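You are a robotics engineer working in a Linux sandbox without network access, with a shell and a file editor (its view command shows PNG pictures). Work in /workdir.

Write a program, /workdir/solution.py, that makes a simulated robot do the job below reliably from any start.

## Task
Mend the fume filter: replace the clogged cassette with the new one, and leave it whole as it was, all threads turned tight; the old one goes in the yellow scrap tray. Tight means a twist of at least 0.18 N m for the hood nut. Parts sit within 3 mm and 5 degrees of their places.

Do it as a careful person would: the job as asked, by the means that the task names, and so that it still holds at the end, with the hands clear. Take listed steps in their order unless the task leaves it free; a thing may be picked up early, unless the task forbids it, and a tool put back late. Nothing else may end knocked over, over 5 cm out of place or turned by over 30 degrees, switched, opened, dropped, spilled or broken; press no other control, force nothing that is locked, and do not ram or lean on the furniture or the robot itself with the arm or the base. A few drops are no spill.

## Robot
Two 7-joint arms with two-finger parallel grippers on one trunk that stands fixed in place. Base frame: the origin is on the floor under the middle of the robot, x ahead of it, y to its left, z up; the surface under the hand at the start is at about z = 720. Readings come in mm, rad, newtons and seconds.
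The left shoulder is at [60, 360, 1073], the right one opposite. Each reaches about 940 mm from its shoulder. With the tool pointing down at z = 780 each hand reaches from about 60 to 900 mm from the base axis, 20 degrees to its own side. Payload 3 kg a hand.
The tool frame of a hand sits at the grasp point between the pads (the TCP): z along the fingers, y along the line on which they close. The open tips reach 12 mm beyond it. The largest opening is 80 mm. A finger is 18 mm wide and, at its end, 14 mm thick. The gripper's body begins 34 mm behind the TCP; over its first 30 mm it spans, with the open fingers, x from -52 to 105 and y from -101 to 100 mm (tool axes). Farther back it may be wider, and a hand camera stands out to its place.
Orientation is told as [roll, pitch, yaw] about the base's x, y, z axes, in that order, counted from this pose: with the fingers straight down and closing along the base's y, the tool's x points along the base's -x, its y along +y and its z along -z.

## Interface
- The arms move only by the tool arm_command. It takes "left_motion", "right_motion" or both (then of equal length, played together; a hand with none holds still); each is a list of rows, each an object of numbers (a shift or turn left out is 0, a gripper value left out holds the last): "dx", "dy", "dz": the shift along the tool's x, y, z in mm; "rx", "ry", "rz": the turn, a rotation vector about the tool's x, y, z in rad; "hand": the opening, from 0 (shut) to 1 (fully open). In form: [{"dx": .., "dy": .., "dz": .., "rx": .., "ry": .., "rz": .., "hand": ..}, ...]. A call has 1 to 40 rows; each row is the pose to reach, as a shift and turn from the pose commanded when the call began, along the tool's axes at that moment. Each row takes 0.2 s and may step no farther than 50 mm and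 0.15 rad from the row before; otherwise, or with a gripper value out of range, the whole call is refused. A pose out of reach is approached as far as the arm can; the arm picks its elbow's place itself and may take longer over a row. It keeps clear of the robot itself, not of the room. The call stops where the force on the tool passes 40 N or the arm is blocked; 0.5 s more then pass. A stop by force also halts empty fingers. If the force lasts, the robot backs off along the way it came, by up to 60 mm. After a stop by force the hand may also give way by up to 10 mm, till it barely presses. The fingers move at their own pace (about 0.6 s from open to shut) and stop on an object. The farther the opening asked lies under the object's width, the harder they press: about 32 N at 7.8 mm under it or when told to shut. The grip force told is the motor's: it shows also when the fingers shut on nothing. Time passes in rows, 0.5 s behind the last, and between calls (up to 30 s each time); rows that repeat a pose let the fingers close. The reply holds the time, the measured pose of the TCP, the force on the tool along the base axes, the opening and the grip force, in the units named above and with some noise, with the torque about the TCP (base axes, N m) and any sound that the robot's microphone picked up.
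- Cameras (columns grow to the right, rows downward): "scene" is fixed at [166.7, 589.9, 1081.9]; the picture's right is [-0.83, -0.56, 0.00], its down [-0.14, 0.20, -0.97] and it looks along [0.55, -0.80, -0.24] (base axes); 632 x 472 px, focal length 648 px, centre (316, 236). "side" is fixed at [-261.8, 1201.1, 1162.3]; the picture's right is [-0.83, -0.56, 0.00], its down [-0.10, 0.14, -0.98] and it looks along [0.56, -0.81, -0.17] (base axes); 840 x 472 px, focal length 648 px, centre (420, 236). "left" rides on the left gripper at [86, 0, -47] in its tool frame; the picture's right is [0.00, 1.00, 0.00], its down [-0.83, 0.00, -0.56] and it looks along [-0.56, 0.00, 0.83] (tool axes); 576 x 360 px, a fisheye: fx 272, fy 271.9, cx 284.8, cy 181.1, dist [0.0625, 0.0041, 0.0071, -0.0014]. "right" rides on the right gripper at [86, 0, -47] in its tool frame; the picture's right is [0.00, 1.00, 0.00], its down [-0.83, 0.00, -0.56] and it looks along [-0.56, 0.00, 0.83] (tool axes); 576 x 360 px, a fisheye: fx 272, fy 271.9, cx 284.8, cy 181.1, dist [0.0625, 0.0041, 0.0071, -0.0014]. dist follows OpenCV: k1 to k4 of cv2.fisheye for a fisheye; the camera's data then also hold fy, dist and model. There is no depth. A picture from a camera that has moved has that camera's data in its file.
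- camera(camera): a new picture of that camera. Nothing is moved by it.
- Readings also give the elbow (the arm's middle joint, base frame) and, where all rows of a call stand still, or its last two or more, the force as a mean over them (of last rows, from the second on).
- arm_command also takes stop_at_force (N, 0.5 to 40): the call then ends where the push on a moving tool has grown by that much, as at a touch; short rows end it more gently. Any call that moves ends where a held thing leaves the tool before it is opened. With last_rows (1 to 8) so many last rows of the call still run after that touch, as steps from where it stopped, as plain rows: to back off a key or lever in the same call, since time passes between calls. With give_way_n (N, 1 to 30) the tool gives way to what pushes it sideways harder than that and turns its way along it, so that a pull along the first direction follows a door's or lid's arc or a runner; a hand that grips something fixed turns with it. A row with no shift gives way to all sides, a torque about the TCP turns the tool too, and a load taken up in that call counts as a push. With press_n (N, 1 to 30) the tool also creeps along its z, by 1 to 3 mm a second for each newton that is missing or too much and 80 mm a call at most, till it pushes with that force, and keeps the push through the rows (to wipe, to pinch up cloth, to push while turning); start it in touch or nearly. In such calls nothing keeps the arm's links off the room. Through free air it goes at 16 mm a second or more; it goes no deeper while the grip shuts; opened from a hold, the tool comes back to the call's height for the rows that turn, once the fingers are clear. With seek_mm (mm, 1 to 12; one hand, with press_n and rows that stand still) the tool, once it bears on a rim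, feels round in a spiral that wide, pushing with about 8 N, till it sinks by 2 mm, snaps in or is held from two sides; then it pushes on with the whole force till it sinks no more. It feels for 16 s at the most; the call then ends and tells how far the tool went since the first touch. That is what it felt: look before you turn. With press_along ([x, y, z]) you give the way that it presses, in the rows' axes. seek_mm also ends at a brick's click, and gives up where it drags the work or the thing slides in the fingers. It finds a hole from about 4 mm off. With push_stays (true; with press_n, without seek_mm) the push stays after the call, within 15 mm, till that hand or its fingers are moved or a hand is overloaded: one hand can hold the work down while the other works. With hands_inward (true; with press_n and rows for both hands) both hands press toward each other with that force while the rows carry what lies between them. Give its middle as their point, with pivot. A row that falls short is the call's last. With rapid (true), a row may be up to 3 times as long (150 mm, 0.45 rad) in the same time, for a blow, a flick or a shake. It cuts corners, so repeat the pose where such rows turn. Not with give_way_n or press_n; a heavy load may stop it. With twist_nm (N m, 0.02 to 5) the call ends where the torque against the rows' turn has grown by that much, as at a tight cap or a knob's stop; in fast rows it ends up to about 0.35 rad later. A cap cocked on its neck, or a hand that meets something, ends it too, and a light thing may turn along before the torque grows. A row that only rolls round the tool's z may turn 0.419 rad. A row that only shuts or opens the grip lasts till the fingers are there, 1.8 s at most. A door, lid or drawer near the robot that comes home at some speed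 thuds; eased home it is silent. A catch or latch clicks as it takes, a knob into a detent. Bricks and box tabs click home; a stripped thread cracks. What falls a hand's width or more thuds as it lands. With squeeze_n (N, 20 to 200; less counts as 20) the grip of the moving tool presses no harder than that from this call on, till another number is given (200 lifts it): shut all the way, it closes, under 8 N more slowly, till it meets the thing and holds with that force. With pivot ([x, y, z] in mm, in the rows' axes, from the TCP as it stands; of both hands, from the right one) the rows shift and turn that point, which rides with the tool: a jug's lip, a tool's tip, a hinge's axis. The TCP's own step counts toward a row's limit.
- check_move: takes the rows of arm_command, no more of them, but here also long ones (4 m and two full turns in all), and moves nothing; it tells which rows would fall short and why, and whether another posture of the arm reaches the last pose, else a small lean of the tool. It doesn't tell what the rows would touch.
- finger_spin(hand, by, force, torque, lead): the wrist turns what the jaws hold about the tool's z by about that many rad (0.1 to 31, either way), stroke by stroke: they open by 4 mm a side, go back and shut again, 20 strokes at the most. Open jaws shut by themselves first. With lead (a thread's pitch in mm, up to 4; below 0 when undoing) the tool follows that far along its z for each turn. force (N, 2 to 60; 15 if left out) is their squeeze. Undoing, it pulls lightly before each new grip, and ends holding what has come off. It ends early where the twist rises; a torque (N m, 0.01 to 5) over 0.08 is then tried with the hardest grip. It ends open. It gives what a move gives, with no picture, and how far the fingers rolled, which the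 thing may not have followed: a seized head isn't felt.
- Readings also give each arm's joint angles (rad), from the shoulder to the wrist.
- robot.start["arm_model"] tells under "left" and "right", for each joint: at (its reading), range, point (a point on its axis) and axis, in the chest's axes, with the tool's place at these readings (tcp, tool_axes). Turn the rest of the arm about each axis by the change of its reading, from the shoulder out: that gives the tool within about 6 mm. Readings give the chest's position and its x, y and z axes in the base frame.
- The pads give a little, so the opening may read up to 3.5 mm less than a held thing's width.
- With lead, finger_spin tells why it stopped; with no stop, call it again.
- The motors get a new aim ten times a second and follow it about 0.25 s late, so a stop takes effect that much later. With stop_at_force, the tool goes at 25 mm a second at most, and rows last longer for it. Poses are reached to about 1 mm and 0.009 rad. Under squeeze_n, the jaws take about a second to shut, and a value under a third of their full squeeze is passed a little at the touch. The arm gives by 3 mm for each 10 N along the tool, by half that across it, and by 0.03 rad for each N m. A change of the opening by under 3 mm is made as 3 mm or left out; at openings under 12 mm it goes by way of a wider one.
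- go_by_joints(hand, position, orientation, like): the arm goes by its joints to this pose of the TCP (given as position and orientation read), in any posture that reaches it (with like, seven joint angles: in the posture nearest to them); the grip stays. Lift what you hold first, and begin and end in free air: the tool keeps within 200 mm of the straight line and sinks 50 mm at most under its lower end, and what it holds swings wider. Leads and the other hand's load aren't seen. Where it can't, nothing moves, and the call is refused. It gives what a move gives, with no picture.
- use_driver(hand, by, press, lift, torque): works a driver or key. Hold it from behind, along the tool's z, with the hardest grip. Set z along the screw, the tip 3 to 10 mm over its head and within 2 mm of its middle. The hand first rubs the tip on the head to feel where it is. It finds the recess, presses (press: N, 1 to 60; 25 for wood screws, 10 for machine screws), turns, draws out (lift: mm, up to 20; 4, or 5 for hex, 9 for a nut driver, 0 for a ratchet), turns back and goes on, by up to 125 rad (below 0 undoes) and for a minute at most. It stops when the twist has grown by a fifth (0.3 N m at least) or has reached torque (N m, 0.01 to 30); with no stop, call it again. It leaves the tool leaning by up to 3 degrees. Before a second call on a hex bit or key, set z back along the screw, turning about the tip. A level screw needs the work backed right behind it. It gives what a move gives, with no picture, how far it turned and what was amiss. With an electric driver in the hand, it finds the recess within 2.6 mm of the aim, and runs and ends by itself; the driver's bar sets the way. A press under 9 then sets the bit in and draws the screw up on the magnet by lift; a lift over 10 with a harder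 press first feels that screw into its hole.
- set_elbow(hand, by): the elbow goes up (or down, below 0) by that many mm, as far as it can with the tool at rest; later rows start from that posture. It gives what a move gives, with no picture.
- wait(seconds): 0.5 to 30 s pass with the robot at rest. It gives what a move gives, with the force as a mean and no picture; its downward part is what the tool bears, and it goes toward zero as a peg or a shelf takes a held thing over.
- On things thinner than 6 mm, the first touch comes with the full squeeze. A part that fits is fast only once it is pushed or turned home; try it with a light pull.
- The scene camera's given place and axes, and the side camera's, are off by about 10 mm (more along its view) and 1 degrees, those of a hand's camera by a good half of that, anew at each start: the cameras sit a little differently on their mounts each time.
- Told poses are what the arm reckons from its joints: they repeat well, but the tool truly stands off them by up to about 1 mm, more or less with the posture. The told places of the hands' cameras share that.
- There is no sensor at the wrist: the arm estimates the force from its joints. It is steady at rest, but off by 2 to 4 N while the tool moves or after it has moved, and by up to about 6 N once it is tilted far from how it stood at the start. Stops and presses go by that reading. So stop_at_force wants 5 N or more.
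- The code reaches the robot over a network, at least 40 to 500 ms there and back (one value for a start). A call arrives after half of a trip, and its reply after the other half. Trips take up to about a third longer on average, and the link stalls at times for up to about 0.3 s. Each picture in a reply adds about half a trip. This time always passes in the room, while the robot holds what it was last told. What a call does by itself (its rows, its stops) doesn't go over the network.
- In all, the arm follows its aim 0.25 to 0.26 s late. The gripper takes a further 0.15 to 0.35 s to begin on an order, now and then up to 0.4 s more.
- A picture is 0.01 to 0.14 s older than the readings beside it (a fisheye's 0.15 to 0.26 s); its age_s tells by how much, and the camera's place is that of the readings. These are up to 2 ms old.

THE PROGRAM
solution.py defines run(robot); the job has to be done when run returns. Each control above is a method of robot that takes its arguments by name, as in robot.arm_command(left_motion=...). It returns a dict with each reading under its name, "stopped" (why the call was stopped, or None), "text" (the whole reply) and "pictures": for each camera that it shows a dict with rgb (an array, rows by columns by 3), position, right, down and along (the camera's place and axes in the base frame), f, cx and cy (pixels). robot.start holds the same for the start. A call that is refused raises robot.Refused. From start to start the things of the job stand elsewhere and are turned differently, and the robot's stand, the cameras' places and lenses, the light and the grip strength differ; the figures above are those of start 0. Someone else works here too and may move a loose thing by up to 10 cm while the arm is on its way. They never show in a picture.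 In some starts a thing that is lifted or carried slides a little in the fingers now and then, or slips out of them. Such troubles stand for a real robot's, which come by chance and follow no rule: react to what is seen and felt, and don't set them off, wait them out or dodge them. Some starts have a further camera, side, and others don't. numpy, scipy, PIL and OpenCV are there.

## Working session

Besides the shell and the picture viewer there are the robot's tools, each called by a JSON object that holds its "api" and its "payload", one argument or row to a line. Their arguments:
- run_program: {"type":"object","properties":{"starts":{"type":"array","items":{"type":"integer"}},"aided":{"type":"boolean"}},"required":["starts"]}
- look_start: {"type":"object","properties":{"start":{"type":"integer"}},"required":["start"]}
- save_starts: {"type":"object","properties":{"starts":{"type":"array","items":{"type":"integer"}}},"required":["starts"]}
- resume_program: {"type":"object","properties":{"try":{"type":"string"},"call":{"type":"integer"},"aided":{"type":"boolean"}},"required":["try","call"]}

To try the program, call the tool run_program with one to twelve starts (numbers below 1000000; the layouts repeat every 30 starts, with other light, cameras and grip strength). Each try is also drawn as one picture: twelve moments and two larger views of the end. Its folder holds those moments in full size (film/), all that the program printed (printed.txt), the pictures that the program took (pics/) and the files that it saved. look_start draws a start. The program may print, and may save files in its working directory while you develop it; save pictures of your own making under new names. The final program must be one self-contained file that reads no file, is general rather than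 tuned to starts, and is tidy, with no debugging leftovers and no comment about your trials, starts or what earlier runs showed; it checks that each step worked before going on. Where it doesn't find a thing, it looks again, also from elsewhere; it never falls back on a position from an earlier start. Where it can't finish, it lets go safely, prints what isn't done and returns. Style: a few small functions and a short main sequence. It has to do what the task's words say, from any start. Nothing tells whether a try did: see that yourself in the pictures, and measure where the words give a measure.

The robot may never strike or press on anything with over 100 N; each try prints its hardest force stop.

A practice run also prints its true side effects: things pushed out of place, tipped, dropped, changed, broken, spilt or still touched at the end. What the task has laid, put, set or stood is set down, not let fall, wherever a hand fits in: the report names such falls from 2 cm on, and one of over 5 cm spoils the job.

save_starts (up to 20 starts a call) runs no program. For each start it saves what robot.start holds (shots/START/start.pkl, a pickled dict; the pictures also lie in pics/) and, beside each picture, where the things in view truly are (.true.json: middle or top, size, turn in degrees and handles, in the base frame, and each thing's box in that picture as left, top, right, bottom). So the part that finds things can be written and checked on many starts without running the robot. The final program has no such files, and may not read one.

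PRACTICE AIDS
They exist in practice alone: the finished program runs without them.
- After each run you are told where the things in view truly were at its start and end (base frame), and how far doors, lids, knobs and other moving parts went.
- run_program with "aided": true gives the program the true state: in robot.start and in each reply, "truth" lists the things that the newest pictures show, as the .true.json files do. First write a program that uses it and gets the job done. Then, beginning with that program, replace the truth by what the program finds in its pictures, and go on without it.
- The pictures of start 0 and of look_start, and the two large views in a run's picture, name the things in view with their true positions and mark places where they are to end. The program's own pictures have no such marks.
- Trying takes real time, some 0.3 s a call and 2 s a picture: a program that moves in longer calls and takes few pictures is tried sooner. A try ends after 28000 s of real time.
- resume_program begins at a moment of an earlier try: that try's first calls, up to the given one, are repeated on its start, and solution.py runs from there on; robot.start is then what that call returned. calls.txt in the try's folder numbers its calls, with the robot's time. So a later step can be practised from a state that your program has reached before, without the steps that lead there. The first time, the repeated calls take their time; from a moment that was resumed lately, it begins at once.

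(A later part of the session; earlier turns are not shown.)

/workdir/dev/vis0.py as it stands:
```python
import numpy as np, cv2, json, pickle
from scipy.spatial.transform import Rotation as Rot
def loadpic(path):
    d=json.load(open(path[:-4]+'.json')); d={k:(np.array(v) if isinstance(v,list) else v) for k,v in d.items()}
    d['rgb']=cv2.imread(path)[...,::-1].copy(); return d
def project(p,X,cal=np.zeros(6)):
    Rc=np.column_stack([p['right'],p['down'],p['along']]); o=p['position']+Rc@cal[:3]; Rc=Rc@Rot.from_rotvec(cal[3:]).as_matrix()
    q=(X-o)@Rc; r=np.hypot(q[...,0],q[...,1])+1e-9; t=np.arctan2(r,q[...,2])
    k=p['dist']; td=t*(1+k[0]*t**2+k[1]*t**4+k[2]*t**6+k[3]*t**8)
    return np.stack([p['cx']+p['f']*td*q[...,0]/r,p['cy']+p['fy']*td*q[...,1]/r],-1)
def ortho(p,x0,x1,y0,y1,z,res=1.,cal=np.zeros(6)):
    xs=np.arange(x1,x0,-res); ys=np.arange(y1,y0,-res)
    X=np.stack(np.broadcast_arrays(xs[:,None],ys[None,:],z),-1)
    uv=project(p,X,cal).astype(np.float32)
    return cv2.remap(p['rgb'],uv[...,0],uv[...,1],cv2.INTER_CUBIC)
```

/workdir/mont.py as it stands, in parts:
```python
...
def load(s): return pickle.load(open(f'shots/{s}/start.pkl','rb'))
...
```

View /workdir/v/a.png

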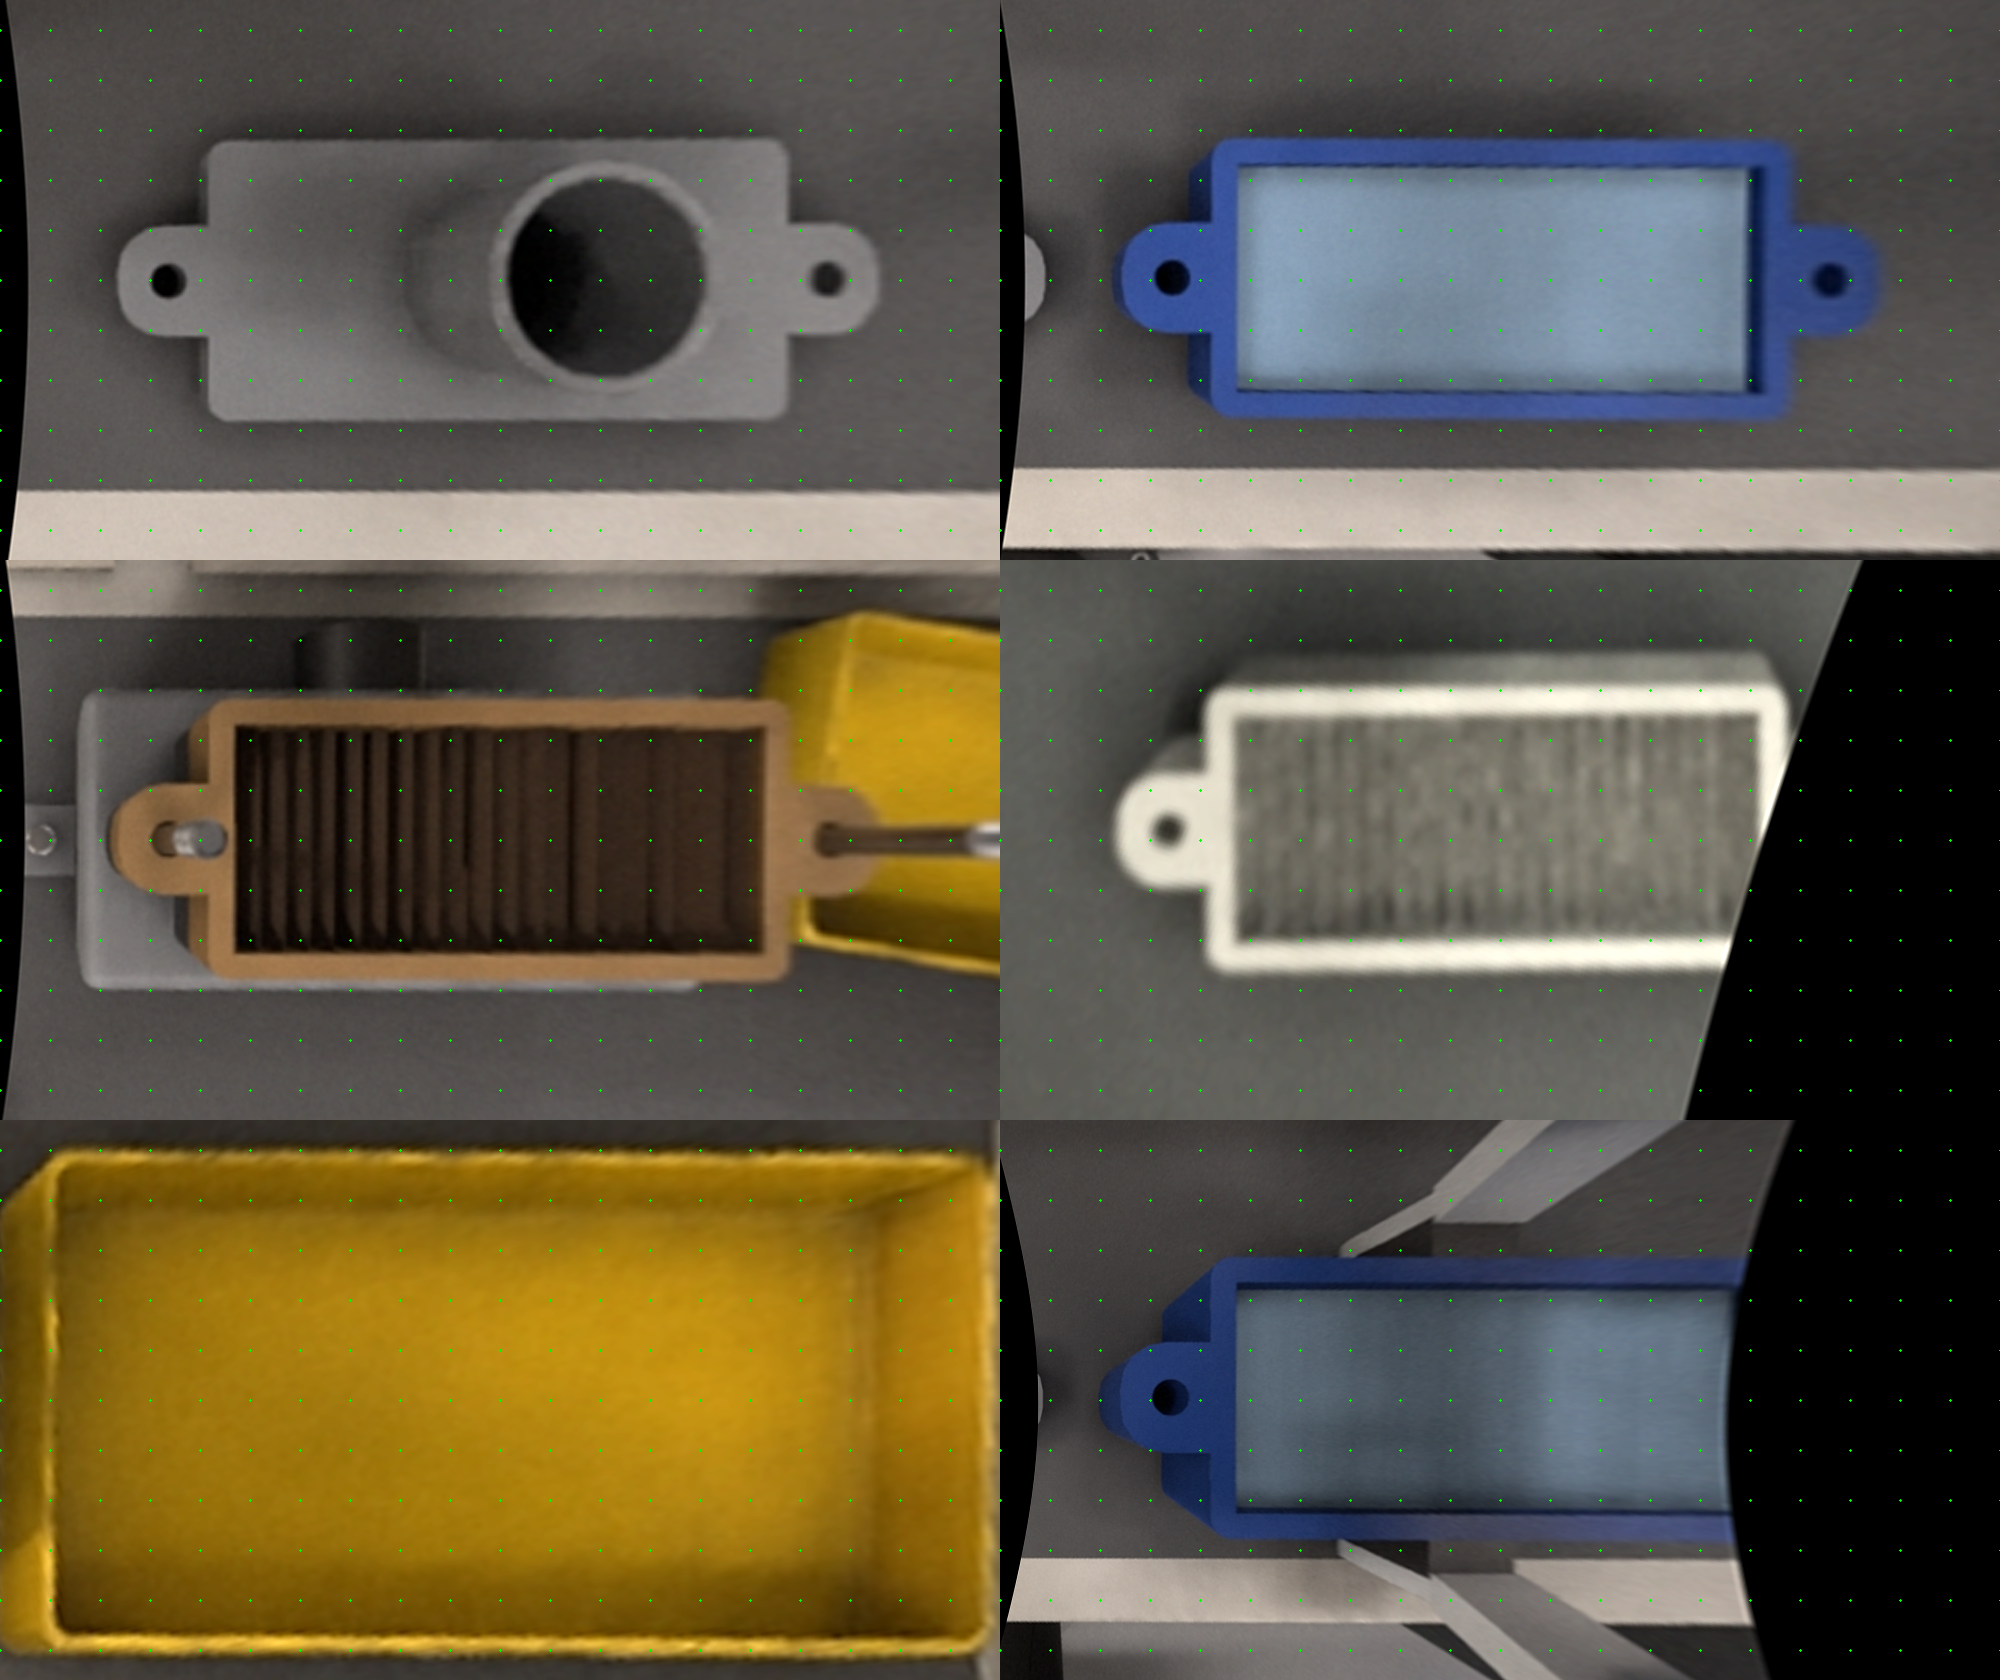

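```bash
cd /workdir; mkdir -p src; cat > src/a_shapes.py <<'E'
"""Mend the fume filter: swap the clogged cassette for the new one and close it up tight.

Units are mm, rad and N. A pose is a 4x4 matrix in the base frame. A thing's frame lies in the
middle of its top face, x along its length; a hand's frame lies at the TCP, x the way that its
camera looks, z up.
"""
from dataclasses import dataclass

import cv2
import numpy as np
from scipy.optimize import least_squares
from scipy.spatial.transform import Rotation

TABLE = 720.0
ROD = 66.0             # each rod's distance from the middle of the filter
ROD_TOP = TABLE + 126
NUT_TOP = TABLE + 133


class Trouble(Exception):
    """A step that could not be done."""


# ---------------------------------------------------------------- poses and shapes

def pose(x=0.0, y=0.0, z=0.0, yaw=0.0):
    c, s = np.cos(yaw), np.sin(yaw)
    return np.array([[c, -s, 0, x], [s, c, 0, y], [0, 0, 1, z], [0, 0, 0, 1.0]])


def nudge(step):
    """The poses (..., 4, 4) for shifts and rotation vectors (..., 6)."""
    step = np.asarray(step, float)
    out = np.zeros(step.shape[:-1] + (4, 4))
    out[..., :3, :3] = Rotation.from_rotvec(step[..., 3:]).as_matrix()
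    out[..., :3, 3], out[..., 3, 3] = step[..., :3], 1
    return out


def apply(frame, points):
    return points @ np.swapaxes(frame[..., :3, :3], -1, -2) + frame[..., None, :3, 3]


def heading(frame):
    return np.arctan2(frame[..., 1, 0], frame[..., 0, 0])


def wrap(angle):
    return (angle + np.pi) % (2 * np.pi) - np.pi


def at_height(frame, z):
    return pose(z=z - frame[2, 3]) @ frame


def apart(a, b):
    return np.linalg.norm(a[..., :2, 3] - b[..., :2, 3], axis=-1)


def outline(half_x, half_y, corner, x=0.0, z=0.0, spacing=3.0):
    """Points and outward normals (n, 6) round a rectangle with rounded corners."""
    half = np.array([half_x, half_y])
    u, v = (np.linspace(-h, h, int(2 * h / spacing) + 2) for h in half)
    rim = np.array([(a, b) for a in u for b in v if abs(a) == half_x or abs(b) == half_y])
    core = np.clip(rim, corner - half, half - corner)
    normal = (rim - core) / np.linalg.norm(rim - core, axis=1, keepdims=True)
    flat = np.zeros((len(rim), 1))
    return np.hstack([core + corner * normal + [x, 0], flat + z, normal, flat])


def plate_edges(*more):
    body, ears = outline(58, 28, 4), outline(76, 11, 9, spacing=2)
    holes = [outline(3.5, 3.5, 3.5, x, spacing=1) for x in (-ROD, ROD)]
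    return np.vstack([body[abs(body[:, 1]) > 13], ears[abs(ears[:, 0]) > 60], *holes, *more])


@dataclass
class Kind:
    edges: np.ndarray    # the sharp edges of its top
    face: np.ndarray     # points on its top that have its colour
    tint: tuple          # the shares of red, green and blue there
    half: tuple          # half its length and width
    thick: float         # from its top face down to its foot
    tall: float = 0.0    # what stands above its top face
    grip_z: float = 0.0  # the TCP's height over its top face in a grip
    width: float = 0.0   # where it is gripped
    light: float = 0.0   # least brightness, as a multiple of the mat's


def cassette(tint, light=0.0):
    return Kind(plate_edges(outline(53, 23, 0.5)), outline(55.5, 25.5, 2)[:, :3], tint,
                (76, 28), 20, grip_z=-2, width=56, light=light)


GREY = (1 / 3, 1 / 3, 1 / 3)
NEW, FLEECE, CLOGGED = cassette(GREY, 1.7), cassette((0.17, 0.25, 0.58)), cassette((0.45, 0.33, 0.22))
HOOD = Kind(plate_edges(outline(15, 15, 15, z=26, spacing=2)), outline(54, 24, 4)[:, :3], GREY,
            (76, 28), 8, tall=26, grip_z=15, width=35)
NUT = Kind(np.vstack([outline(12.3, 12.3, 12.3), outline(3, 3, 3, spacing=0.75)]),
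           outline(8, 8, 8)[:, :3], (0.66, 0.17, 0.17), (13, 13), 15, width=25.5)
TRAY = Kind(outline(95, 50, 6), outline(88, 43, 6)[:, :3], (0.54, 0.41, 0.05), (95, 50), 25)

E
cat > src/b_vision.py <<'E'

# ---------------------------------------------------------------- seeing

class View:
    """A hand camera's picture; mount is the correction of the camera's told place."""

    def __init__(self, picture, mount=np.zeros(6)):
        self.picture = picture
        told = np.eye(4)
        told[:3] = np.column_stack([picture[k] for k in ("right", "down", "along", "position")])
        self.camera = told @ nudge(mount)

    def project(self, points):
        lens = self.picture
        ray = (points - self.camera[:3, 3]) @ self.camera[:3, :3]
        radius = np.hypot(ray[..., 0], ray[..., 1]) + 1e-9
        angle = np.arctan2(radius, ray[..., 2])
        bent = angle * np.polyval([*lens["dist"][::-1], 1], angle ** 2) / radius
        return ray[..., :2] * bent[..., None] * [lens["f"], lens["fy"]] + [lens["cx"], lens["cy"]]

    def sample(self, points):
        """The colours at a grid of points (n, m, 3); NaN outside the picture."""
        image = cv2.GaussianBlur(self.picture["rgb"].astype(np.float32), (0, 0), 0.6)
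        pixels = self.project(points).astype(np.float32)
        return cv2.remap(image, pixels, None, cv2.INTER_LINEAR, borderValue=(np.nan,) * 3)

    def from_above(self, centre, z, span, cell):
        """A level grid of points round centre, rows along x, and the colours there."""
        steps = np.arange(-span, span + cell / 2, cell)
        grid = np.stack(np.broadcast_arrays(centre[0] + steps[:, None], centre[1] + steps, z), -1)
        return grid, self.sample(grid)


def likeness(colours, kind):
    """How much each pixel has the kind's colour, with the bulk of the picture taken as grey."""
    plain = np.ptp(colours, axis=-1) < 0.35 * colours.max(-1)
    mat = np.median(colours[plain], axis=0) if plain.any() else 1.0
    colours = np.nan_to_num(colours / mat) + 1e-3
    off = np.linalg.norm(colours / colours.sum(-1, keepdims=True) - kind.tint, axis=-1)
    return np.exp(-(off / 0.16) ** 2) * (colours.mean(-1) > max(kind.light, 0.2))


def edge_field(colours, cell):
    """Each pixel's edge strength (0 to 1), with twice its direction as the phase."""
    shade = cv2.GaussianBlur(np.log(colours + 15), (0, 0), 0.8)
    along_x, along_y = np.gradient(shade, cell, axis=(0, 1))
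    field = np.nan_to_num(((along_x + 1j * along_y) ** 2).mean(-1))
    return field / (abs(field) + 0.025 ** 2)


def gather(image, points, weights, cell):
    """For each pixel, the weighted mean of the image at these offsets from it."""
    index = np.round(points[:, :2] / cell).astype(int)
    size = abs(index).max()
    kernel = np.zeros((2 * size + 1,) * 2, np.float32)
    np.add.at(kernel, tuple((index + size).T), weights / len(points))
    return cv2.filter2D(image.astype(np.float32), -1, kernel, borderType=cv2.BORDER_CONSTANT)


def search(view, kind, near, span):
    """The best match of the kind within span of near, at near's height: (pose, score)."""
    cell = 1.0 if kind is NUT else 2.0
    grid, colours = view.from_above(near[:2, 3], near[2, 3], span + kind.half[0] + 30, cell)
    field, like = edge_field(colours, cell), likeness(colours, kind)
    allowed = np.linalg.norm(grid - near[:3, 3], axis=-1) <= span
    edges, best = kind.edges[kind.edges[:, 2] == 0], (near, 0.0)
    for yaw in heading(near) + (np.zeros(1) if kind is NUT else np.radians(np.arange(-90, 90, 3))):
        turn = pose(yaw=yaw)
        points, phase = apply(turn, edges[:, :3]), 2 * (np.arctan2(edges[:, 4], edges[:, 3]) + yaw)
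        match = gather(field.real, points, np.cos(phase), cell) + gather(field.imag, points, np.sin(phase), cell)
        match *= gather(like, apply(turn, kind.face), 1.0, cell) * allowed
        if match.max() > best[1]:
            best = pose(*grid.reshape(-1, 3)[match.argmax()], yaw), match.max()
    return best


def edge_scores(view, kind, poses, probe):
    """For each pose, how strongly the picture changes across the kind's edges (0 to 1)."""
    points, normals = kind.edges[:, :3], kind.edges[:, 3:]
    inner, outer = (view.sample(apply(poses, points + side * probe * normals)) for side in (-1, 1))
    step = np.nan_to_num(abs(np.log((inner + 15) / (outer + 15))).mean(-1))
    return (step / (step + 0.2)).mean(-1)


def refine(view, kind, guess, spread):
    """The pose near guess whose edges fit the picture best; spread is the doubt in each axis."""
    random = np.random.default_rng(0)
    mean, scatter = np.zeros(6), np.diag(spread) ** 2
    for probe in np.geomspace(max(spread[0], 1.5) * 0.6, 0.5, 14):
        steps = random.multivariate_normal(mean, scatter, 400, check_valid="ignore")
        elite = steps[np.argsort(-edge_scores(view, kind, guess @ nudge(steps), probe))[:30]]
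        scatter = 0.6 * (elite - mean).T @ (elite - mean) / len(elite) + 0.2 * scatter
        mean = elite.mean(0)
    found = guess @ nudge(mean)
    return found, edge_scores(view, kind, found[None], 1.2)[0]

E
cat > t6.py <<'E'
import sys,glob,pickle,json,time; sys.path.insert(0,'dev')
from vis0 import loadpic
exec(open('src/a_shapes.py').read()+open('src/b_vision.py').read())
def tr(s):
    T={}
    for f in glob.glob(f'shots/{s}/pics/*.true.json'):
        for t in json.load(open(f))['things']:
            if 'centre' in t: T[t['name']]=t
    return T
if __name__=='__main__':
  for s in range(30):
    d=pickle.load(open(f'shots/{s}/start.pkl','rb')); T=tr(s); f=np.array(T['inlet hood']['centre']); out=f'{s:2d} '
    for name,kind,z in (('new cassette',NEW,740),('yellow scrap tray',TRAY,745)):
        for side in ('left','right'):
            v=View(d['pictures'][side]); t0=time.time()
            P,sc=search(v,kind,pose(f[0]-70,f[1],z),420); t1=time.time()
            Q,e=refine(v,kind,P,[2,2,0,0,0,0.03])
            t=T[name]; out+='| %s %.2f %.2f d%4.0f %4.0f a%5.1f '%(side[0],sc,e,*(Q[:2,3]-t['centre'][:2]),(np.degrees(heading(Q))-t['yaw']+90)%180-90)
    print(out,'%.2f %.2f'%(t1-t0,time.time()-t1))
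E
python3 t6.py
```

```text
 0 | l 0.78 0.60 d  -1   -4 a  0.4 | r 0.78 0.60 d  -2   -2 a -0.2 | l 0.52 0.34 d  -1   14 a  2.5 | r 0.78 0.53 d  -5   -3 a -1.1  3.24 0.18
 1 | l 0.42 0.64 d   0   -2 a -0.0 | r 0.39 0.33 d  -1   -8 a -1.3 | l 0.52 0.41 d   4    4 a -0.2 | r 0.71 0.43 d  -4  -13 a -0.7  3.17 0.18
 2 | l 0.71 0.63 d  -0   -6 a  0.3 | r 0.79 0.56 d   0    2 a -0.3 | l 0.42 0.40 d   8    7 a  0.3 | r 0.79 0.53 d   2   -5 a -0.5  3.12 0.16
 3 | l 0.73 0.53 d   2   -7 a -0.2 | r 0.73 0.52 d   6   -7 a  0.0 | l 0.60 0.33 d  -0   -7 a  1.8 | r 0.77 0.51 d   5   -3 a  0.2  3.18 0.18
 4 | l 0.71 0.59 d   0   -2 a -0.2 | r 0.76 0.52 d  -3   -2 a  1.1 | l 0.73 0.43 d   0  -11 a -0.2 | r 0.81 0.59 d  -1   -0 a  0.6  3.05 0.17
 5 | l 0.81 0.59 d   3   -0 a -0.0 | r 0.71 0.45 d  -4    7 a -1.3 | l 0.76 0.49 d   3    2 a  0.2 | r 0.83 0.57 d  -3   -2 a -0.5  3.00 0.17
 6 | l 0.66 0.49 d   2    1 a  0.2 | r 0.15 0.17 d 332 -187 a 29.6 | l 0.70 0.42 d   5   -9 a -0.5 | r 0.86 0.62 d  -1   -1 a -0.6  3.02 0.17
 7 | l 0.84 0.62 d -12   -0 a -0.7 | r 0.61 0.51 d  -2   -8 a -0.1 | l 0.72 0.45 d  -9   -4 a  0.2 | r 0.84 0.57 d  -0   -2 a  0.4  3.03 0.18
 8 | l 0.77 0.60 d  -2   -4 a -0.8 | r 0.45 0.32 d  -5    4 a  0.3 | l 0.71 0.46 d  -5   26 a -0.0 | r 0.81 0.51 d  -4   -5 a  0.3  3.09 0.18
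 9 | l 0.77 0.65 d  -1   -4 a -0.4 | r 0.15 0.25 d 357 -145 a 18.9 | l 0.66 0.37 d  -3   -5 a  0.3 | r 0.88 0.65 d  -4   -1 a  0.2  3.13 0.18
10 | l 0.58 0.65 d   0    5 a  0.7 | r 0.80 0.54 d  -9    6 a -0.2 | l 0.64 0.48 d   9   29 a  0.7 | r 0.45 0.48 d  -9    0 a  0.0  3.22 0.19
11 | l 0.53 0.46 d  -1   -1 a  0.5 | r 0.59 0.39 d   1   -3 a -0.4 | l 0.68 0.39 d -10   23 a  0.0 | r 0.77 0.46 d  -3   -4 a -0.3  3.21 0.17
12 | l 0.65 0.47 d  -6   -0 a -0.1 | r 0.49 0.42 d   3  -27 a -0.1 | l 0.57 0.34 d -12    1 a -1.2 | r 0.75 0.50 d   8  -11 a  0.3  3.10 0.18
13 | l 0.85 0.62 d  -6   -2 a  0.7 | r 0.64 0.44 d -11  -10 a -0.3 | l 0.70 0.48 d  -0   -4 a  0.3 | r 0.82 0.55 d -10   -6 a  0.2  3.10 0.17
14 | l 0.66 0.60 d  -3    6 a  0.1 | r 0.62 0.61 d  -4    3 a  0.7 | l 0.72 0.47 d  -8   29 a -0.2 | r 0.88 0.64 d  -0    4 a  0.0  3.05 0.17
15 | l 0.80 0.64 d  -0   -3 a -0.6 | r 0.69 0.45 d   8   -9 a -0.4 | l 0.66 0.39 d   3  -18 a  0.4 | r 0.80 0.48 d   4   -1 a  0.2  3.06 0.17
16 | l 0.77 0.58 d  -1    8 a  0.1 | r 0.64 0.53 d  -9  -13 a -0.9 | l 0.73 0.43 d   0   10 a  0.8 | r 0.84 0.58 d  -7   -5 a  0.4  3.09 0.17
17 | l 0.72 0.59 d  -7  -10 a -0.6 | r 0.69 0.50 d -10   -6 a -0.1 | l 0.62 0.35 d -12  -12 a -1.0 | r 0.73 0.47 d -11   -2 a  0.1  3.11 0.18
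18 | l 0.70 0.55 d  -3    0 a -0.5 | r 0.79 0.61 d   2    9 a -1.0 | l 0.56 0.33 d  -7   22 a -0.3 | r 0.80 0.53 d  -2    2 a -0.4  3.10 0.18
19 | l 0.87 0.68 d  -1   -1 a  0.2 | r 0.87 0.65 d  -4   -2 a  0.2 | l 0.71 0.46 d   4   -5 a  0.2 | r 0.81 0.58 d  -1   -2 a -0.3  3.08 0.17
20 | l 0.81 0.61 d   1   -2 a  0.4 | r 0.48 0.32 d  -2   13 a  0.5 | l 0.72 0.57 d   2    1 a -0.2 | r 0.75 0.44 d  -3    0 a  0.2  3.12 0.18
21 | l 0.16 0.24 d-428 -497 a -3.7 | r 0.12 0.20 d 240 -213 a-55.3 | l 0.63 0.38 d  -7  -10 a -1.7 | r 0.74 0.50 d  -9   -5 a  0.2  3.13 0.18
22 | l 0.73 0.52 d  -0   -0 a  0.0 | r 0.60 0.45 d  -5   -4 a  0.9 | l 0.62 0.36 d   1    5 a -0.1 | r 0.81 0.52 d   2    2 a  1.2  3.06 0.17
23 | l 0.70 0.53 d   6    0 a -0.6 | r 0.49 0.35 d  -0  -10 a -0.2 | l 0.61 0.37 d   1    5 a -0.6 | r 0.78 0.48 d   2   -9 a -0.5  2.78 0.16
24 | l 0.74 0.58 d   6   -2 a -0.7 | r 0.56 0.48 d   5  -15 a  0.2 | l 0.70 0.44 d   6   -9 a -0.4 | r 0.85 0.53 d   9   -4 a  0.3  2.78 0.16
25 | l 0.58 0.53 d  -3   -7 a -1.0 | r 0.64 0.48 d  12   -0 a -0.9 | l 0.65 0.40 d  -5    2 a  0.2 | r 0.78 0.52 d   7   -1 a -1.3  2.98 0.19
26 | l 0.77 0.59 d   1    2 a  0.1 | r 0.74 0.57 d  -3  -10 a -0.6 | l 0.62 0.36 d  -2    5 a -0.4 | r 0.87 0.58 d  -5   -8 a  0.1  3.00 0.17
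27 | l 0.81 0.68 d   0    4 a -0.0 | r 0.76 0.55 d  -5   -7 a  0.5 | l 0.52 0.40 d  -6   10 a  0.4 | r 0.73 0.45 d   1  -14 a  0.0  3.13 0.20
28 | l 0.63 0.46 d -13    1 a  0.5 | r 0.68 0.47 d  -2    6 a  0.6 | l 0.56 0.37 d -15   12 a -0.4 | r 0.83 0.53 d  -0   -0 a -0.4  3.16 0.18
29 | l 0.71 0.47 d  -3   -8 a  0.2 | r 0.50 0.41 d   8   13 a -0.4 | l 0.67 0.38 d  -3   -8 a  0.8 | r 0.75 0.47 d   6    0 a -0.6  3.19 0.18
```

```bash
cd /workdir; cat > t7.py <<'E'
from t6 import *
NUTS=Kind(np.vstack([outline(12.3,12.3,12.3,x) for x in (-66,66)]),np.vstack([outline(8,8,8,x)[:,:3] for x in (-66,66)]),NUT.tint,(79,13),15)
for s in range(30):
    d=pickle.load(open(f'shots/{s}/start.pkl','rb')); T=tr(s); f=np.array(T['inlet hood']['centre']); out=f'{s:2d} '
    for side in ('left','right'):
        v=View(d['pictures'][side]); t0=time.time()
        P,sc=search(v,NUTS,pose(700,0,853),400); t1=time.time()
        out+='| %s %.2f d%4.0f %4.0f a%5.1f '%(side[0],sc,*(P[:2,3]-f[:2]),(np.degrees(heading(P))+180)%180-90)
        for dd in (-66,66):
            Q,e=search(v,NUT,P@pose(dd),12); out+=' %.2f'%e
    print(out,'%.2f'%(t1-t0))
E
python3 t7.py
```

```text
 0 | l 0.46 d  -4    1 a  0.0  0.42 0.53| r 0.43 d  -8   -7 a -3.0  0.25 0.55 2.10
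 1 | l 0.64 d  -2    7 a  3.0  0.75 0.81| r 0.61 d  -8  -13 a  0.0  0.46 0.71 2.09
 2 | l 0.59 d   4   -9 a  0.0  0.77 0.76| r 0.56 d   0   -1 a  0.0  0.44 0.67 2.08
 3 | l 0.46 d  -8   -1 a  0.0  0.29 0.37| r 0.53 d   2   -7 a  0.0  0.42 0.61 2.00
 4 | l 0.58 d  -4   -3 a  0.0  0.61 0.74| r 0.41 d  -6   -7 a  0.0  0.35 0.75 1.97
 5 | l 0.59 d  -4    7 a  0.0  0.62 0.71| r 0.57 d   0    5 a  0.0  0.47 0.76 2.08
 6 | l 0.44 d  -2   -5 a  0.0  0.42 0.42| r 0.49 d  -4  -11 a  0.0  0.47 0.81 2.20
 7 | l 0.59 d -14    1 a  0.0  0.59 0.71| r 0.51 d  -6   -7 a  0.0  0.53 0.79 2.16
 8 | l 0.48 d -10    7 a  3.0  0.58 0.71| r 0.54 d  -4    1 a  0.0  0.37 0.71 2.19
 9 | l 0.49 d  -4   -3 a  3.0  0.60 0.65| r 0.32 d  -6   -9 a  0.0  0.25 0.57 2.19
10 | l 0.64 d  -4   13 a  3.0  0.79 0.77| r 0.44 d -12   -5 a  0.0  0.36 0.73 2.12
11 | l 0.41 d  -8    5 a  3.0  0.43 0.48| r 0.56 d  -6  -11 a  0.0  0.51 0.72 2.19
12 | l 0.47 d -16    1 a  0.0  0.34 0.35| r 0.47 d  -4  -21 a  0.0  0.42 0.76 2.21
13 | l 0.65 d  -8    1 a  0.0  0.71 0.71| r 0.46 d -16  -17 a  0.0  0.33 0.68 2.23
14 | l 0.53 d  -8   13 a  3.0  0.58 0.68| r 0.55 d  -2    5 a  0.0  0.51 0.84 2.10
15 | l 0.47 d  -2   -3 a  0.0  0.58 0.66| r 0.49 d   2  -11 a -3.0  0.81 0.46 2.11
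16 | l 0.68 d  -4   11 a  0.0  0.67 0.69| r 0.52 d -10  -11 a  0.0  0.52 0.86 2.18
17 | l 0.44 d -14   -7 a  0.0  0.33 0.40| r 0.44 d -16  -13 a  0.0  0.38 0.75 2.22
18 | l 0.33 d -16    9 a  3.0  0.33 0.32| r 0.57 d   2    3 a  0.0  0.69 0.76 2.22
19 | l 0.56 d  -4    3 a  0.0  0.63 0.77| r 0.63 d  -4   -3 a  0.0  0.67 0.84 2.24
20 | l 0.36 d -10    7 a  3.0  0.28 0.47| r 0.60 d  -2    7 a  3.0  0.64 0.78 2.30
21 | l 0.28 d -14   -9 a  0.0  0.21 0.16| r 0.42 d -18  -23 a -3.0  0.71 0.27 2.14
22 | l 0.54 d -10    7 a  0.0  0.48 0.49| r 0.63 d -10   -5 a  0.0  0.57 0.77 2.22
23 | l 0.50 d  -4    7 a  0.0  0.48 0.49| r 0.52 d  -4  -11 a  0.0  0.40 0.63 2.20
24 | l 0.55 d   2   -3 a  0.0  0.74 0.78| r 0.48 d  -6  -19 a -3.0  0.52 0.45 2.22
25 | l 0.43 d -12    1 a  3.0  0.49 0.47| r 0.57 d   6   -1 a  0.0  0.51 0.79 2.33
26 | l 0.18 d -72   51 a-72.0  0.00 0.38| r 0.54 d  -6  -11 a  0.0  0.51 0.81 2.20
27 | l 0.38 d -10    9 a  3.0  0.31 0.51| r 0.67 d  -6  -11 a  0.0  0.67 0.75 2.12
28 | l 0.33 d -24   11 a  3.0  0.35 0.40| r 0.59 d  -2    5 a  0.0  0.48 0.80 2.17
29 | l 0.37 d -10   -5 a  0.0  0.28 0.24| r 0.56 d   6    5 a  3.0  0.40 0.75 2.25
```

```bash
cd /workdir; cat > t8.py <<'E'
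from t6 import *
C={0:(725,-30),3:(775,120),7:(675,70),21:(825,170)}
for s in C:
  for side in ('left','right'):
    obs=[]; x,y=C[s]; ss=[]; t0=time.time()
    for v,f in enumerate(sorted(glob.glob(f'runs/011_start{s}/pics/*_{side}.png'))[:9]):
        p=loadpic(f); V=View(p)
        for k,d in enumerate((-66,66)):
            P,sc=search(V,NUT,pose(x,y+d,853),35); Q,e=refine(V,NUT,P,[1,1,0,0,0,0]); ss.append('%.2f/%.2f'%(sc,e))
            if sc>0.3: obs.append((v,p,k,V.project(Q[:3,3])))
    print(s,side,*ss,time.time()-t0)
    def res(q,obs,prior=True):
        N=[np.array([q[6]-d*np.sin(q[8]),q[7]+d*np.cos(q[8]),853+q[9]]) for d in (-66,66)]
        r=[(View(p,q[:6]).project(N[k])-uv)*np.linalg.norm(N[k]-p['position'])/272/0.4 for v,p,k,uv in obs]
        return np.r_[np.concatenate(r),q[:3]/5,q[3:6]/0.012,q[9]/0.7]
    for sel in (range(9),(0,2,3,4,5,6),(1,2,4,5,6)):
        o=[a for a in obs if a[0] in sel]
        q=least_squares(res,np.r_[np.zeros(6),x,y,0,0],args=(o,),loss='soft_l1',x_scale=[1,1,1,.01,.01,.01,1,1,.01,1]).x
        r=res(q,o)[:-7]*0.4
        print('   ',len(o),'cal',q[:3].round(1),np.degrees(q[3:6]).round(2),'err',(q[6:8]-[x,y]).round(2),np.degrees(q[8]).round(2),q[9].round(2),'rms',r.std().round(2),abs(r).max().round(2))
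E
python3 t8.py
```

```text
0 left 0.54/0.45 0.44/0.52 0.59/0.64 0.81/0.67 0.73/0.72 0.57/0.67 0.22/0.68 0.84/0.68 0.77/0.65 0.64/0.73 0.90/0.64 0.87/0.70 0.89/0.65 0.78/0.69 0.87/0.62 0.00/0.12 0.46/0.64 0.81/0.73 2.9594945907592773
    16 cal [ 0.3 -6.2  3.9] [-1.01  0.22  0.12] err [ 0.09 -1.16] -0.22 -0.55 rms 0.42 0.97
    11 cal [-0.  -4.6  2.9] [-0.5   0.27 -0.21] err [ 0.04 -0.81] 0.07 0.08 rms 0.29 0.65
    10 cal [-1.6 -6.   3.3] [-1.04  0.81 -0.55] err [-0.05 -1.04] 0.54 0.1 rms 0.29 0.66
0 right 0.25/0.42 0.63/0.57 0.63/0.71 0.82/0.73 0.74/0.73 0.64/0.76 0.22/0.75 0.82/0.75 0.67/0.76 0.51/0.74 0.87/0.73 0.56/0.70 0.79/0.71 0.80/0.73 0.00/0.38 0.43/0.70 0.51/0.74 0.58/0.72 3.0419600009918213
    15 cal [-0.1  2.2  2.8] [-0.14  0.04 -0.26] err [-0.04 -2.32] -0.11 -0.41 rms 0.35 1.28
    10 cal [-0.3  3.2  2.1] [0.19 0.11 0.05] err [ 0.   -2.53] -0.49 0.0 rms 0.18 0.46
    10 cal [1.  2.4 2.5] [-0.13 -0.34  0.16] err [-0.15 -2.35] -0.7 0.01 rms 0.24 0.69
3 left 0.42/0.41 0.33/0.46 0.88/0.65 0.86/0.68 0.85/0.67 0.70/0.68 0.70/0.66 0.85/0.64 0.85/0.63 0.80/0.68 0.85/0.63 0.86/0.70 0.78/0.68 0.63/0.71 0.85/0.63 0.00/0.29 0.79/0.65 0.84/0.70 2.8463096618652344
    17 cal [ 2.5 -3.   5.3] [-0.16  0.14 -0.29] err [-0.51 -1.77] 0.12 0.04 rms 0.44 1.51
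    12 cal [ 2.6 -2.8  5.1] [-0.05  0.09 -0.4 ] err [-0.52 -1.76] 0.22 0.09 rms 0.44 1.52
    10 cal [ 2.5 -2.7  5.2] [-0.03  0.17 -0.58] err [-0.55 -1.97] 0.34 0.08 rms 0.35 1.1
3 right 0.59/0.50 0.49/0.52 0.77/0.66 0.86/0.70 0.61/0.67 0.82/0.74 0.41/0.71 0.87/0.70 0.87/0.72 0.72/0.72 0.87/0.74 0.45/0.69 0.89/0.75 0.68/0.72 0.88/0.73 0.46/0.69 0.79/0.73 0.78/0.73 3.0320205688476562
    18 cal [-0.5 -3.8 -6.4] [0.32 0.3  0.03] err [-0.58 -0.48] -0.03 -0.46 rms 0.55 1.24
    12 cal [-0.4 -4.2 -6.4] [ 0.11  0.31 -0.26] err [-1.38 -0.12] 0.25 0.02 rms 0.46 1.28
    10 cal [ 1.2 -2.2 -6.4] [ 0.7  -0.23  0.44] err [-0.34 -1.13] -0.74 -0.0 rms 0.57 1.66
7 left 0.71/0.54 0.56/0.58 0.83/0.65 0.85/0.68 0.82/0.67 0.49/0.68 0.55/0.66 0.83/0.67 0.84/0.66 0.76/0.69 0.86/0.64 0.84/0.72 0.80/0.70 0.67/0.70 0.87/0.66 0.00/0.25 0.64/0.64 0.84/0.69 2.8596231937408447
    17 cal [ 1.   4.9 11.9] [-0.35 -0.15 -0.29] err [ 0.78 -1.14] 0.22 -0.46 rms 0.31 0.63
    12 cal [ 0.9  5.  11.6] [-0.44 -0.14 -0.17] err [ 0.72 -1.14] 0.12 0.06 rms 0.25 0.47
    10 cal [ 0.7  5.1 11.6] [-0.32 -0.05  0.07] err [ 0.86 -1.05] -0.05 0.05 rms 0.24 0.71
7 right 0.78/0.56 0.52/0.55 0.73/0.69 0.84/0.72 0.80/0.73 0.71/0.76 0.38/0.73 0.84/0.75 0.78/0.75 0.42/0.73 0.88/0.76 0.49/0.71 0.56/0.75 0.59/0.74 0.00/0.39 0.39/0.70 0.66/0.73 0.59/0.71 2.998573064804077
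    17 cal [-5.2  0.7 -1.5] [0.08 0.61 0.47] err [ 0.89 -0.66] -0.1 -0.27 rms 0.47 1.26
    12 cal [-5.   1.2 -1.9] [0.12 0.6  0.46] err [ 0.73 -0.65] -0.14 -0.02 rms 0.3 0.88
    10 cal [-3.6  1.4 -2. ] [0.26 0.05 0.45] err [ 0.92 -0.82] -0.36 -0.03 rms 0.28 0.57
21 left 0.16/0.35 0.26/0.42 0.81/0.69 0.85/0.70 0.77/0.74 0.60/0.72 0.57/0.72 0.84/0.72 0.84/0.72 0.73/0.75 0.87/0.67 0.85/0.74 0.82/0.73 0.73/0.73 0.88/0.68 0.00/0.33 0.83/0.72 0.81/0.75 2.794107675552368
    15 cal [3.7 2.8 2. ] [ 0.3   0.7  -0.68] err [1.57 0.47] -0.2 0.08 rms 0.26 0.65
    10 cal [4.9 2.3 2.3] [ 0.15  0.25 -0.23] err [1.48 0.27] -0.81 0.01 rms 0.23 0.5
    10 cal [4.  2.7 2.1] [ 0.3   0.58 -0.3 ] err [1.52 0.35] -0.63 0.01 rms 0.2 0.42
21 right 0.65/0.50 0.29/0.44 0.58/0.54 0.71/0.56 0.38/0.62 0.80/0.65 0.47/0.59 0.04/0.43 0.81/0.61 0.57/0.55 0.86/0.66 0.33/0.41 0.66/0.62 0.49/0.62 0.85/0.67 0.37/0.54 0.77/0.61 0.59/0.58 2.6367533206939697
    16 cal [  1.6   4.2 -10.6] [-0.93 -0.22 -0.07] err [ 0.22 -0.19] 0.25 -0.52 rms 1.19 5.12
    10 cal [  1.6   4.1 -10.6] [-0.97 -0.27  0.03] err [ 0.22 -0.37] 0.44 -0.08 rms 1.47 5.38
    10 cal [  3.3   4.6 -10.1] [-0.84 -0.58  0.13] err [ 0.29 -0.82] 0.01 -0.08 rms 1.48 5.49
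```

```bash
cd /workdir; cat > t9.py <<'E'
from t6 import *
CAL=pickle.load(open('dev/cal.pkl','rb')); c=CAL[1,'left']
def handof(p):
    Rc=np.column_stack([p['right'],p['down'],p['along']])
    a=np.array([-0.56,0,0.83]); a/=np.linalg.norm(a); r=np.array([0,1,0.]); M=np.column_stack([r,np.cross(a,r),a])
    Rt=Rc@M.T; T=np.eye(4); T[:3,:3]=Rt@np.diag([-1,1,-1]); T[:3,3]=p['position']-Rt@[86,0,-47]; return T
def draw(V,kind,P,col=(0,255,0),im=None):
    if im is None: im=cv2.resize(np.clip(V.picture['rgb'][...,::-1]*1.3,0,255).astype(np.uint8),None,fx=1.5,fy=1.5,interpolation=cv2.INTER_CUBIC)
    for u in V.project(apply(P,kind.edges[:,:3])): cv2.circle(im,tuple(int(a) for a in ((u+.5)*1.5-.5)*16),14,col,-1,cv2.LINE_AA,4)
    return im
def desc(T): return '%s %s'%(T[:3,3].round(1),Rotation.from_matrix(T[:3,:3]).as_euler('xyz',degrees=True).round(1))
if __name__=='__main__':
  ims=[]; r='runs/005_start1/pics/'
  for n,kind,x,y,z in ((77,HOOD,675,20,838),(91,HOOD,515,21,728),(93,HOOD,515,21,728),(95,FLEECE,675,20,830),(110,FLEECE,515,-147,740),(114,CLOGGED,675,20,810),(114,HOOD,515,21,728)):
    V=View(loadpic(r+'%03d_left.png'%n),c); P,sc=search(V,kind,pose(x+20,y-30,z,-1.2),120); Q,e=refine(V,kind,P,[2,2,0,0,0,.03])
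    print(n,'%.2f %.2f'%(sc,e),desc(Q)); ims.append(draw(V,kind,Q))
  for n,kind,dx,dz in ((82,HOOD,0,-15),(84,HOOD,0,-15),(88,HOOD,0,-15),(101,FLEECE,2,7),(103,FLEECE,2,7),(107,FLEECE,2,7),(120,CLOGGED,2,7),(123,CLOGGED,2,7)):
    p=loadpic(r+'%03d_left.png'%n); V=View(p,c); H=handof(p)
    for err in ([0,0,0,0,0,0],[6,0,-4,0,0.08,0],[-8,0,3,0,-0.1,0],[10,0,5,0,0.15,0]):
        Q,e=refine(V,kind,H@pose(dx,0,dz)@nudge(err),[6,0.7,4,0,0.08,0.04 if kind is HOOD else 0.005])
        print(n,'%.2f'%e,desc(np.linalg.inv(H)@Q),'  world',desc(Q))
        if err[0]==0: ims.append(draw(V,kind,Q))
  ims.append(ims[0]*0)
  cv2.imwrite('v/a.png',cv2.resize(np.vstack([np.hstack(ims[i:i+4]) for i in range(0,16,4)]),None,fx=.6,fy=.6,interpolation=cv2.INTER_AREA))
E
python3 t9.py
```

```text
77 0.63 0.62 [675.   20.7 838. ] [  0.    0.  -90.1]
91 0.90 0.75 [515.1  21.2 728. ] [  0.    0.  -89.8]
93 0.90 0.74 [515.1  21.  728. ] [  0.    0.  -89.8]
95 0.60 0.60 [675.4  20.3 830. ] [  0.    0.  -90.5]
110 0.63 0.61 [ 515.  -146.8  740. ] [  0.    0.  -90.4]
114 0.71 0.65 [675.1  20.2 810. ] [  0.    0.  -90.1]
114 0.84 0.70 [515.6  21.3 728. ] [  0.    0.  -89.9]
82 0.48 [ -1.8   0.1 -13.9] [ 0.  -3.6 -0.1]   world [675.4  21.4 839.6] [ -0.1  -3.9 -90.3]
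82 0.48 [ -1.8   0.1 -13.9] [ 0.  -3.5  0. ]   world [675.4  21.4 839.6] [ -0.1  -3.8 -90.2]
82 0.48 [ -1.8   0.2 -14. ] [-0.  -3.7  0.1]   world [675.5  21.4 839.4] [ -0.1  -4.  -90.1]
82 0.48 [ -1.5   0.1 -14. ] [-0.  -3.5 -0.1]   world [675.4  21.1 839.5] [ -0.1  -3.8 -90.4]
84 0.52 [ -0.3   0.2 -14. ] [-0.  -3.6  0. ]   world [675.2  20.  869.6] [ -0.1  -3.9 -90.2]
84 0.52 [ -0.5   0.1 -15.2] [-0.  -2.3 -0. ]   world [675.1  20.2 868.5] [ -0.1  -2.6 -90.2]
84 0.51 [ -0.3   0.2 -14.1] [ 0.  -3.6 -0. ]   world [675.1  20.  869.6] [ -0.1  -3.9 -90.2]
84 0.51 [ -0.3   0.2 -14.1] [ 0.  -3.7  0.1]   world [675.2  20.  869.6] [ -0.1  -4.  -90.2]
88 0.53 [ -0.4  -0.2 -15. ] [ 0.  -1.9 -0.5]   world [514.9  20.8 728.5] [ -0.1  -2.2 -90.2]
88 0.53 [ -0.4  -0.2 -15.1] [-0.  -1.9 -0.5]   world [514.9  20.8 728.5] [ -0.1  -2.2 -90.2]
88 0.53 [ -0.4  -0.2 -15.1] [ 0.  -1.9 -0.5]   world [514.9  20.8 728.5] [ -0.   -2.2 -90.2]
88 0.53 [ -0.4  -0.2 -15. ] [-0.  -1.9 -0.5]   world [514.9  20.8 728.5] [ -0.1  -2.2 -90.2]
101 0.41 [1.6 0.3 6.4] [0.  1.1 0. ]   world [675.2  20.7 829.8] [  0.3   1.1 -89.7]
101 0.40 [1.5 1.1 0.3] [0.  7.3 0.4]   world [676.   20.8 823.7] [  0.4   7.3 -89.2]
101 0.41 [1.4 0.4 6.2] [-0.   1.2  0. ]   world [675.2  20.9 829.6] [  0.3   1.3 -89.7]
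101 0.41 [1.6 0.2 6.4] [-0.   0.9 -0.1]   world [675.1  20.8 829.7] [  0.3   0.9 -89.8]
103 0.42 [0.6 0.7 0.6] [0.  7.6 0.2]   world [675.3  21.8 874.3] [  0.3   7.6 -89.5]
103 0.42 [0.6 0.5 0.2] [-0.   7.9 -0. ]   world [675.   21.9 874. ] [  0.3   8.  -89.7]
103 0.41 [1.2 1.1 3.3] [-0.   4.7  0.5]   world [675.6  21.2 877.1] [  0.3   4.7 -89.2]
103 0.34 [-3.   0.6 10.4] [0.  5.1 0.4]   world [675.1  25.4 884.2] [  0.3   5.2 -89.3]
107 0.41 [0.6 0.3 0.1] [0.  8.3 0. ]   world [ 515.6 -145.5  733.7] [  0.2   7.7 -89.9]
107 0.41 [0.6 0.2 0.3] [-0.   8.1 -0.1]   world [ 515.5 -145.5  733.9] [  0.2   7.6 -90. ]
107 0.41 [0.9 0.3 1.9] [-0.   6.5 -0. ]   world [ 515.5 -145.8  735.5] [  0.2   5.9 -89.9]
107 0.41 [0.6 0.3 0.3] [0. 8. 0.]   world [ 515.6 -145.6  733.9] [  0.2   7.5 -89.9]
120 0.45 [-1.2  0.4  0.1] [ 0.  10.7  0.2]   world [675.4  23.5 802.9] [ -0.2  10.6 -90. ]
120 0.45 [-1.2  0.4 -0. ] [ 0.  10.7  0.3]   world [675.3  23.5 802.8] [ -0.2  10.6 -89.9]
120 0.45 [-0.8  0.5 -0.3] [ 0.  10.7  0.2]   world [675.5  23.1 802.5] [ -0.2  10.5 -90. ]
120 0.46 [-3.5  0.3 10.7] [ 0.1 20.1  0.4]   world [675.3  25.8 813.5] [ -0.1  20.  -89.8]
123 0.46 [ 0.5 -0.2  3.3] [-0.   6.1 -0. ]   world [674.1  22.1 875.7] [ -0.2   5.9 -90.2]
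123 0.46 [ 0.6 -0.1  3.2] [0.  6.  0.1]   world [674.2  21.9 875.6] [ -0.2   5.9 -90.1]
123 0.46 [ 0.7 -0.1  3.1] [0. 6. 0.]   world [674.2  21.9 875.6] [ -0.2   5.9 -90.1]
123 0.46 [ 0.7 -0.2  3.1] [-0.   6.  -0.1]   world [674.1  21.9 875.5] [ -0.2   5.9 -90.2]
```

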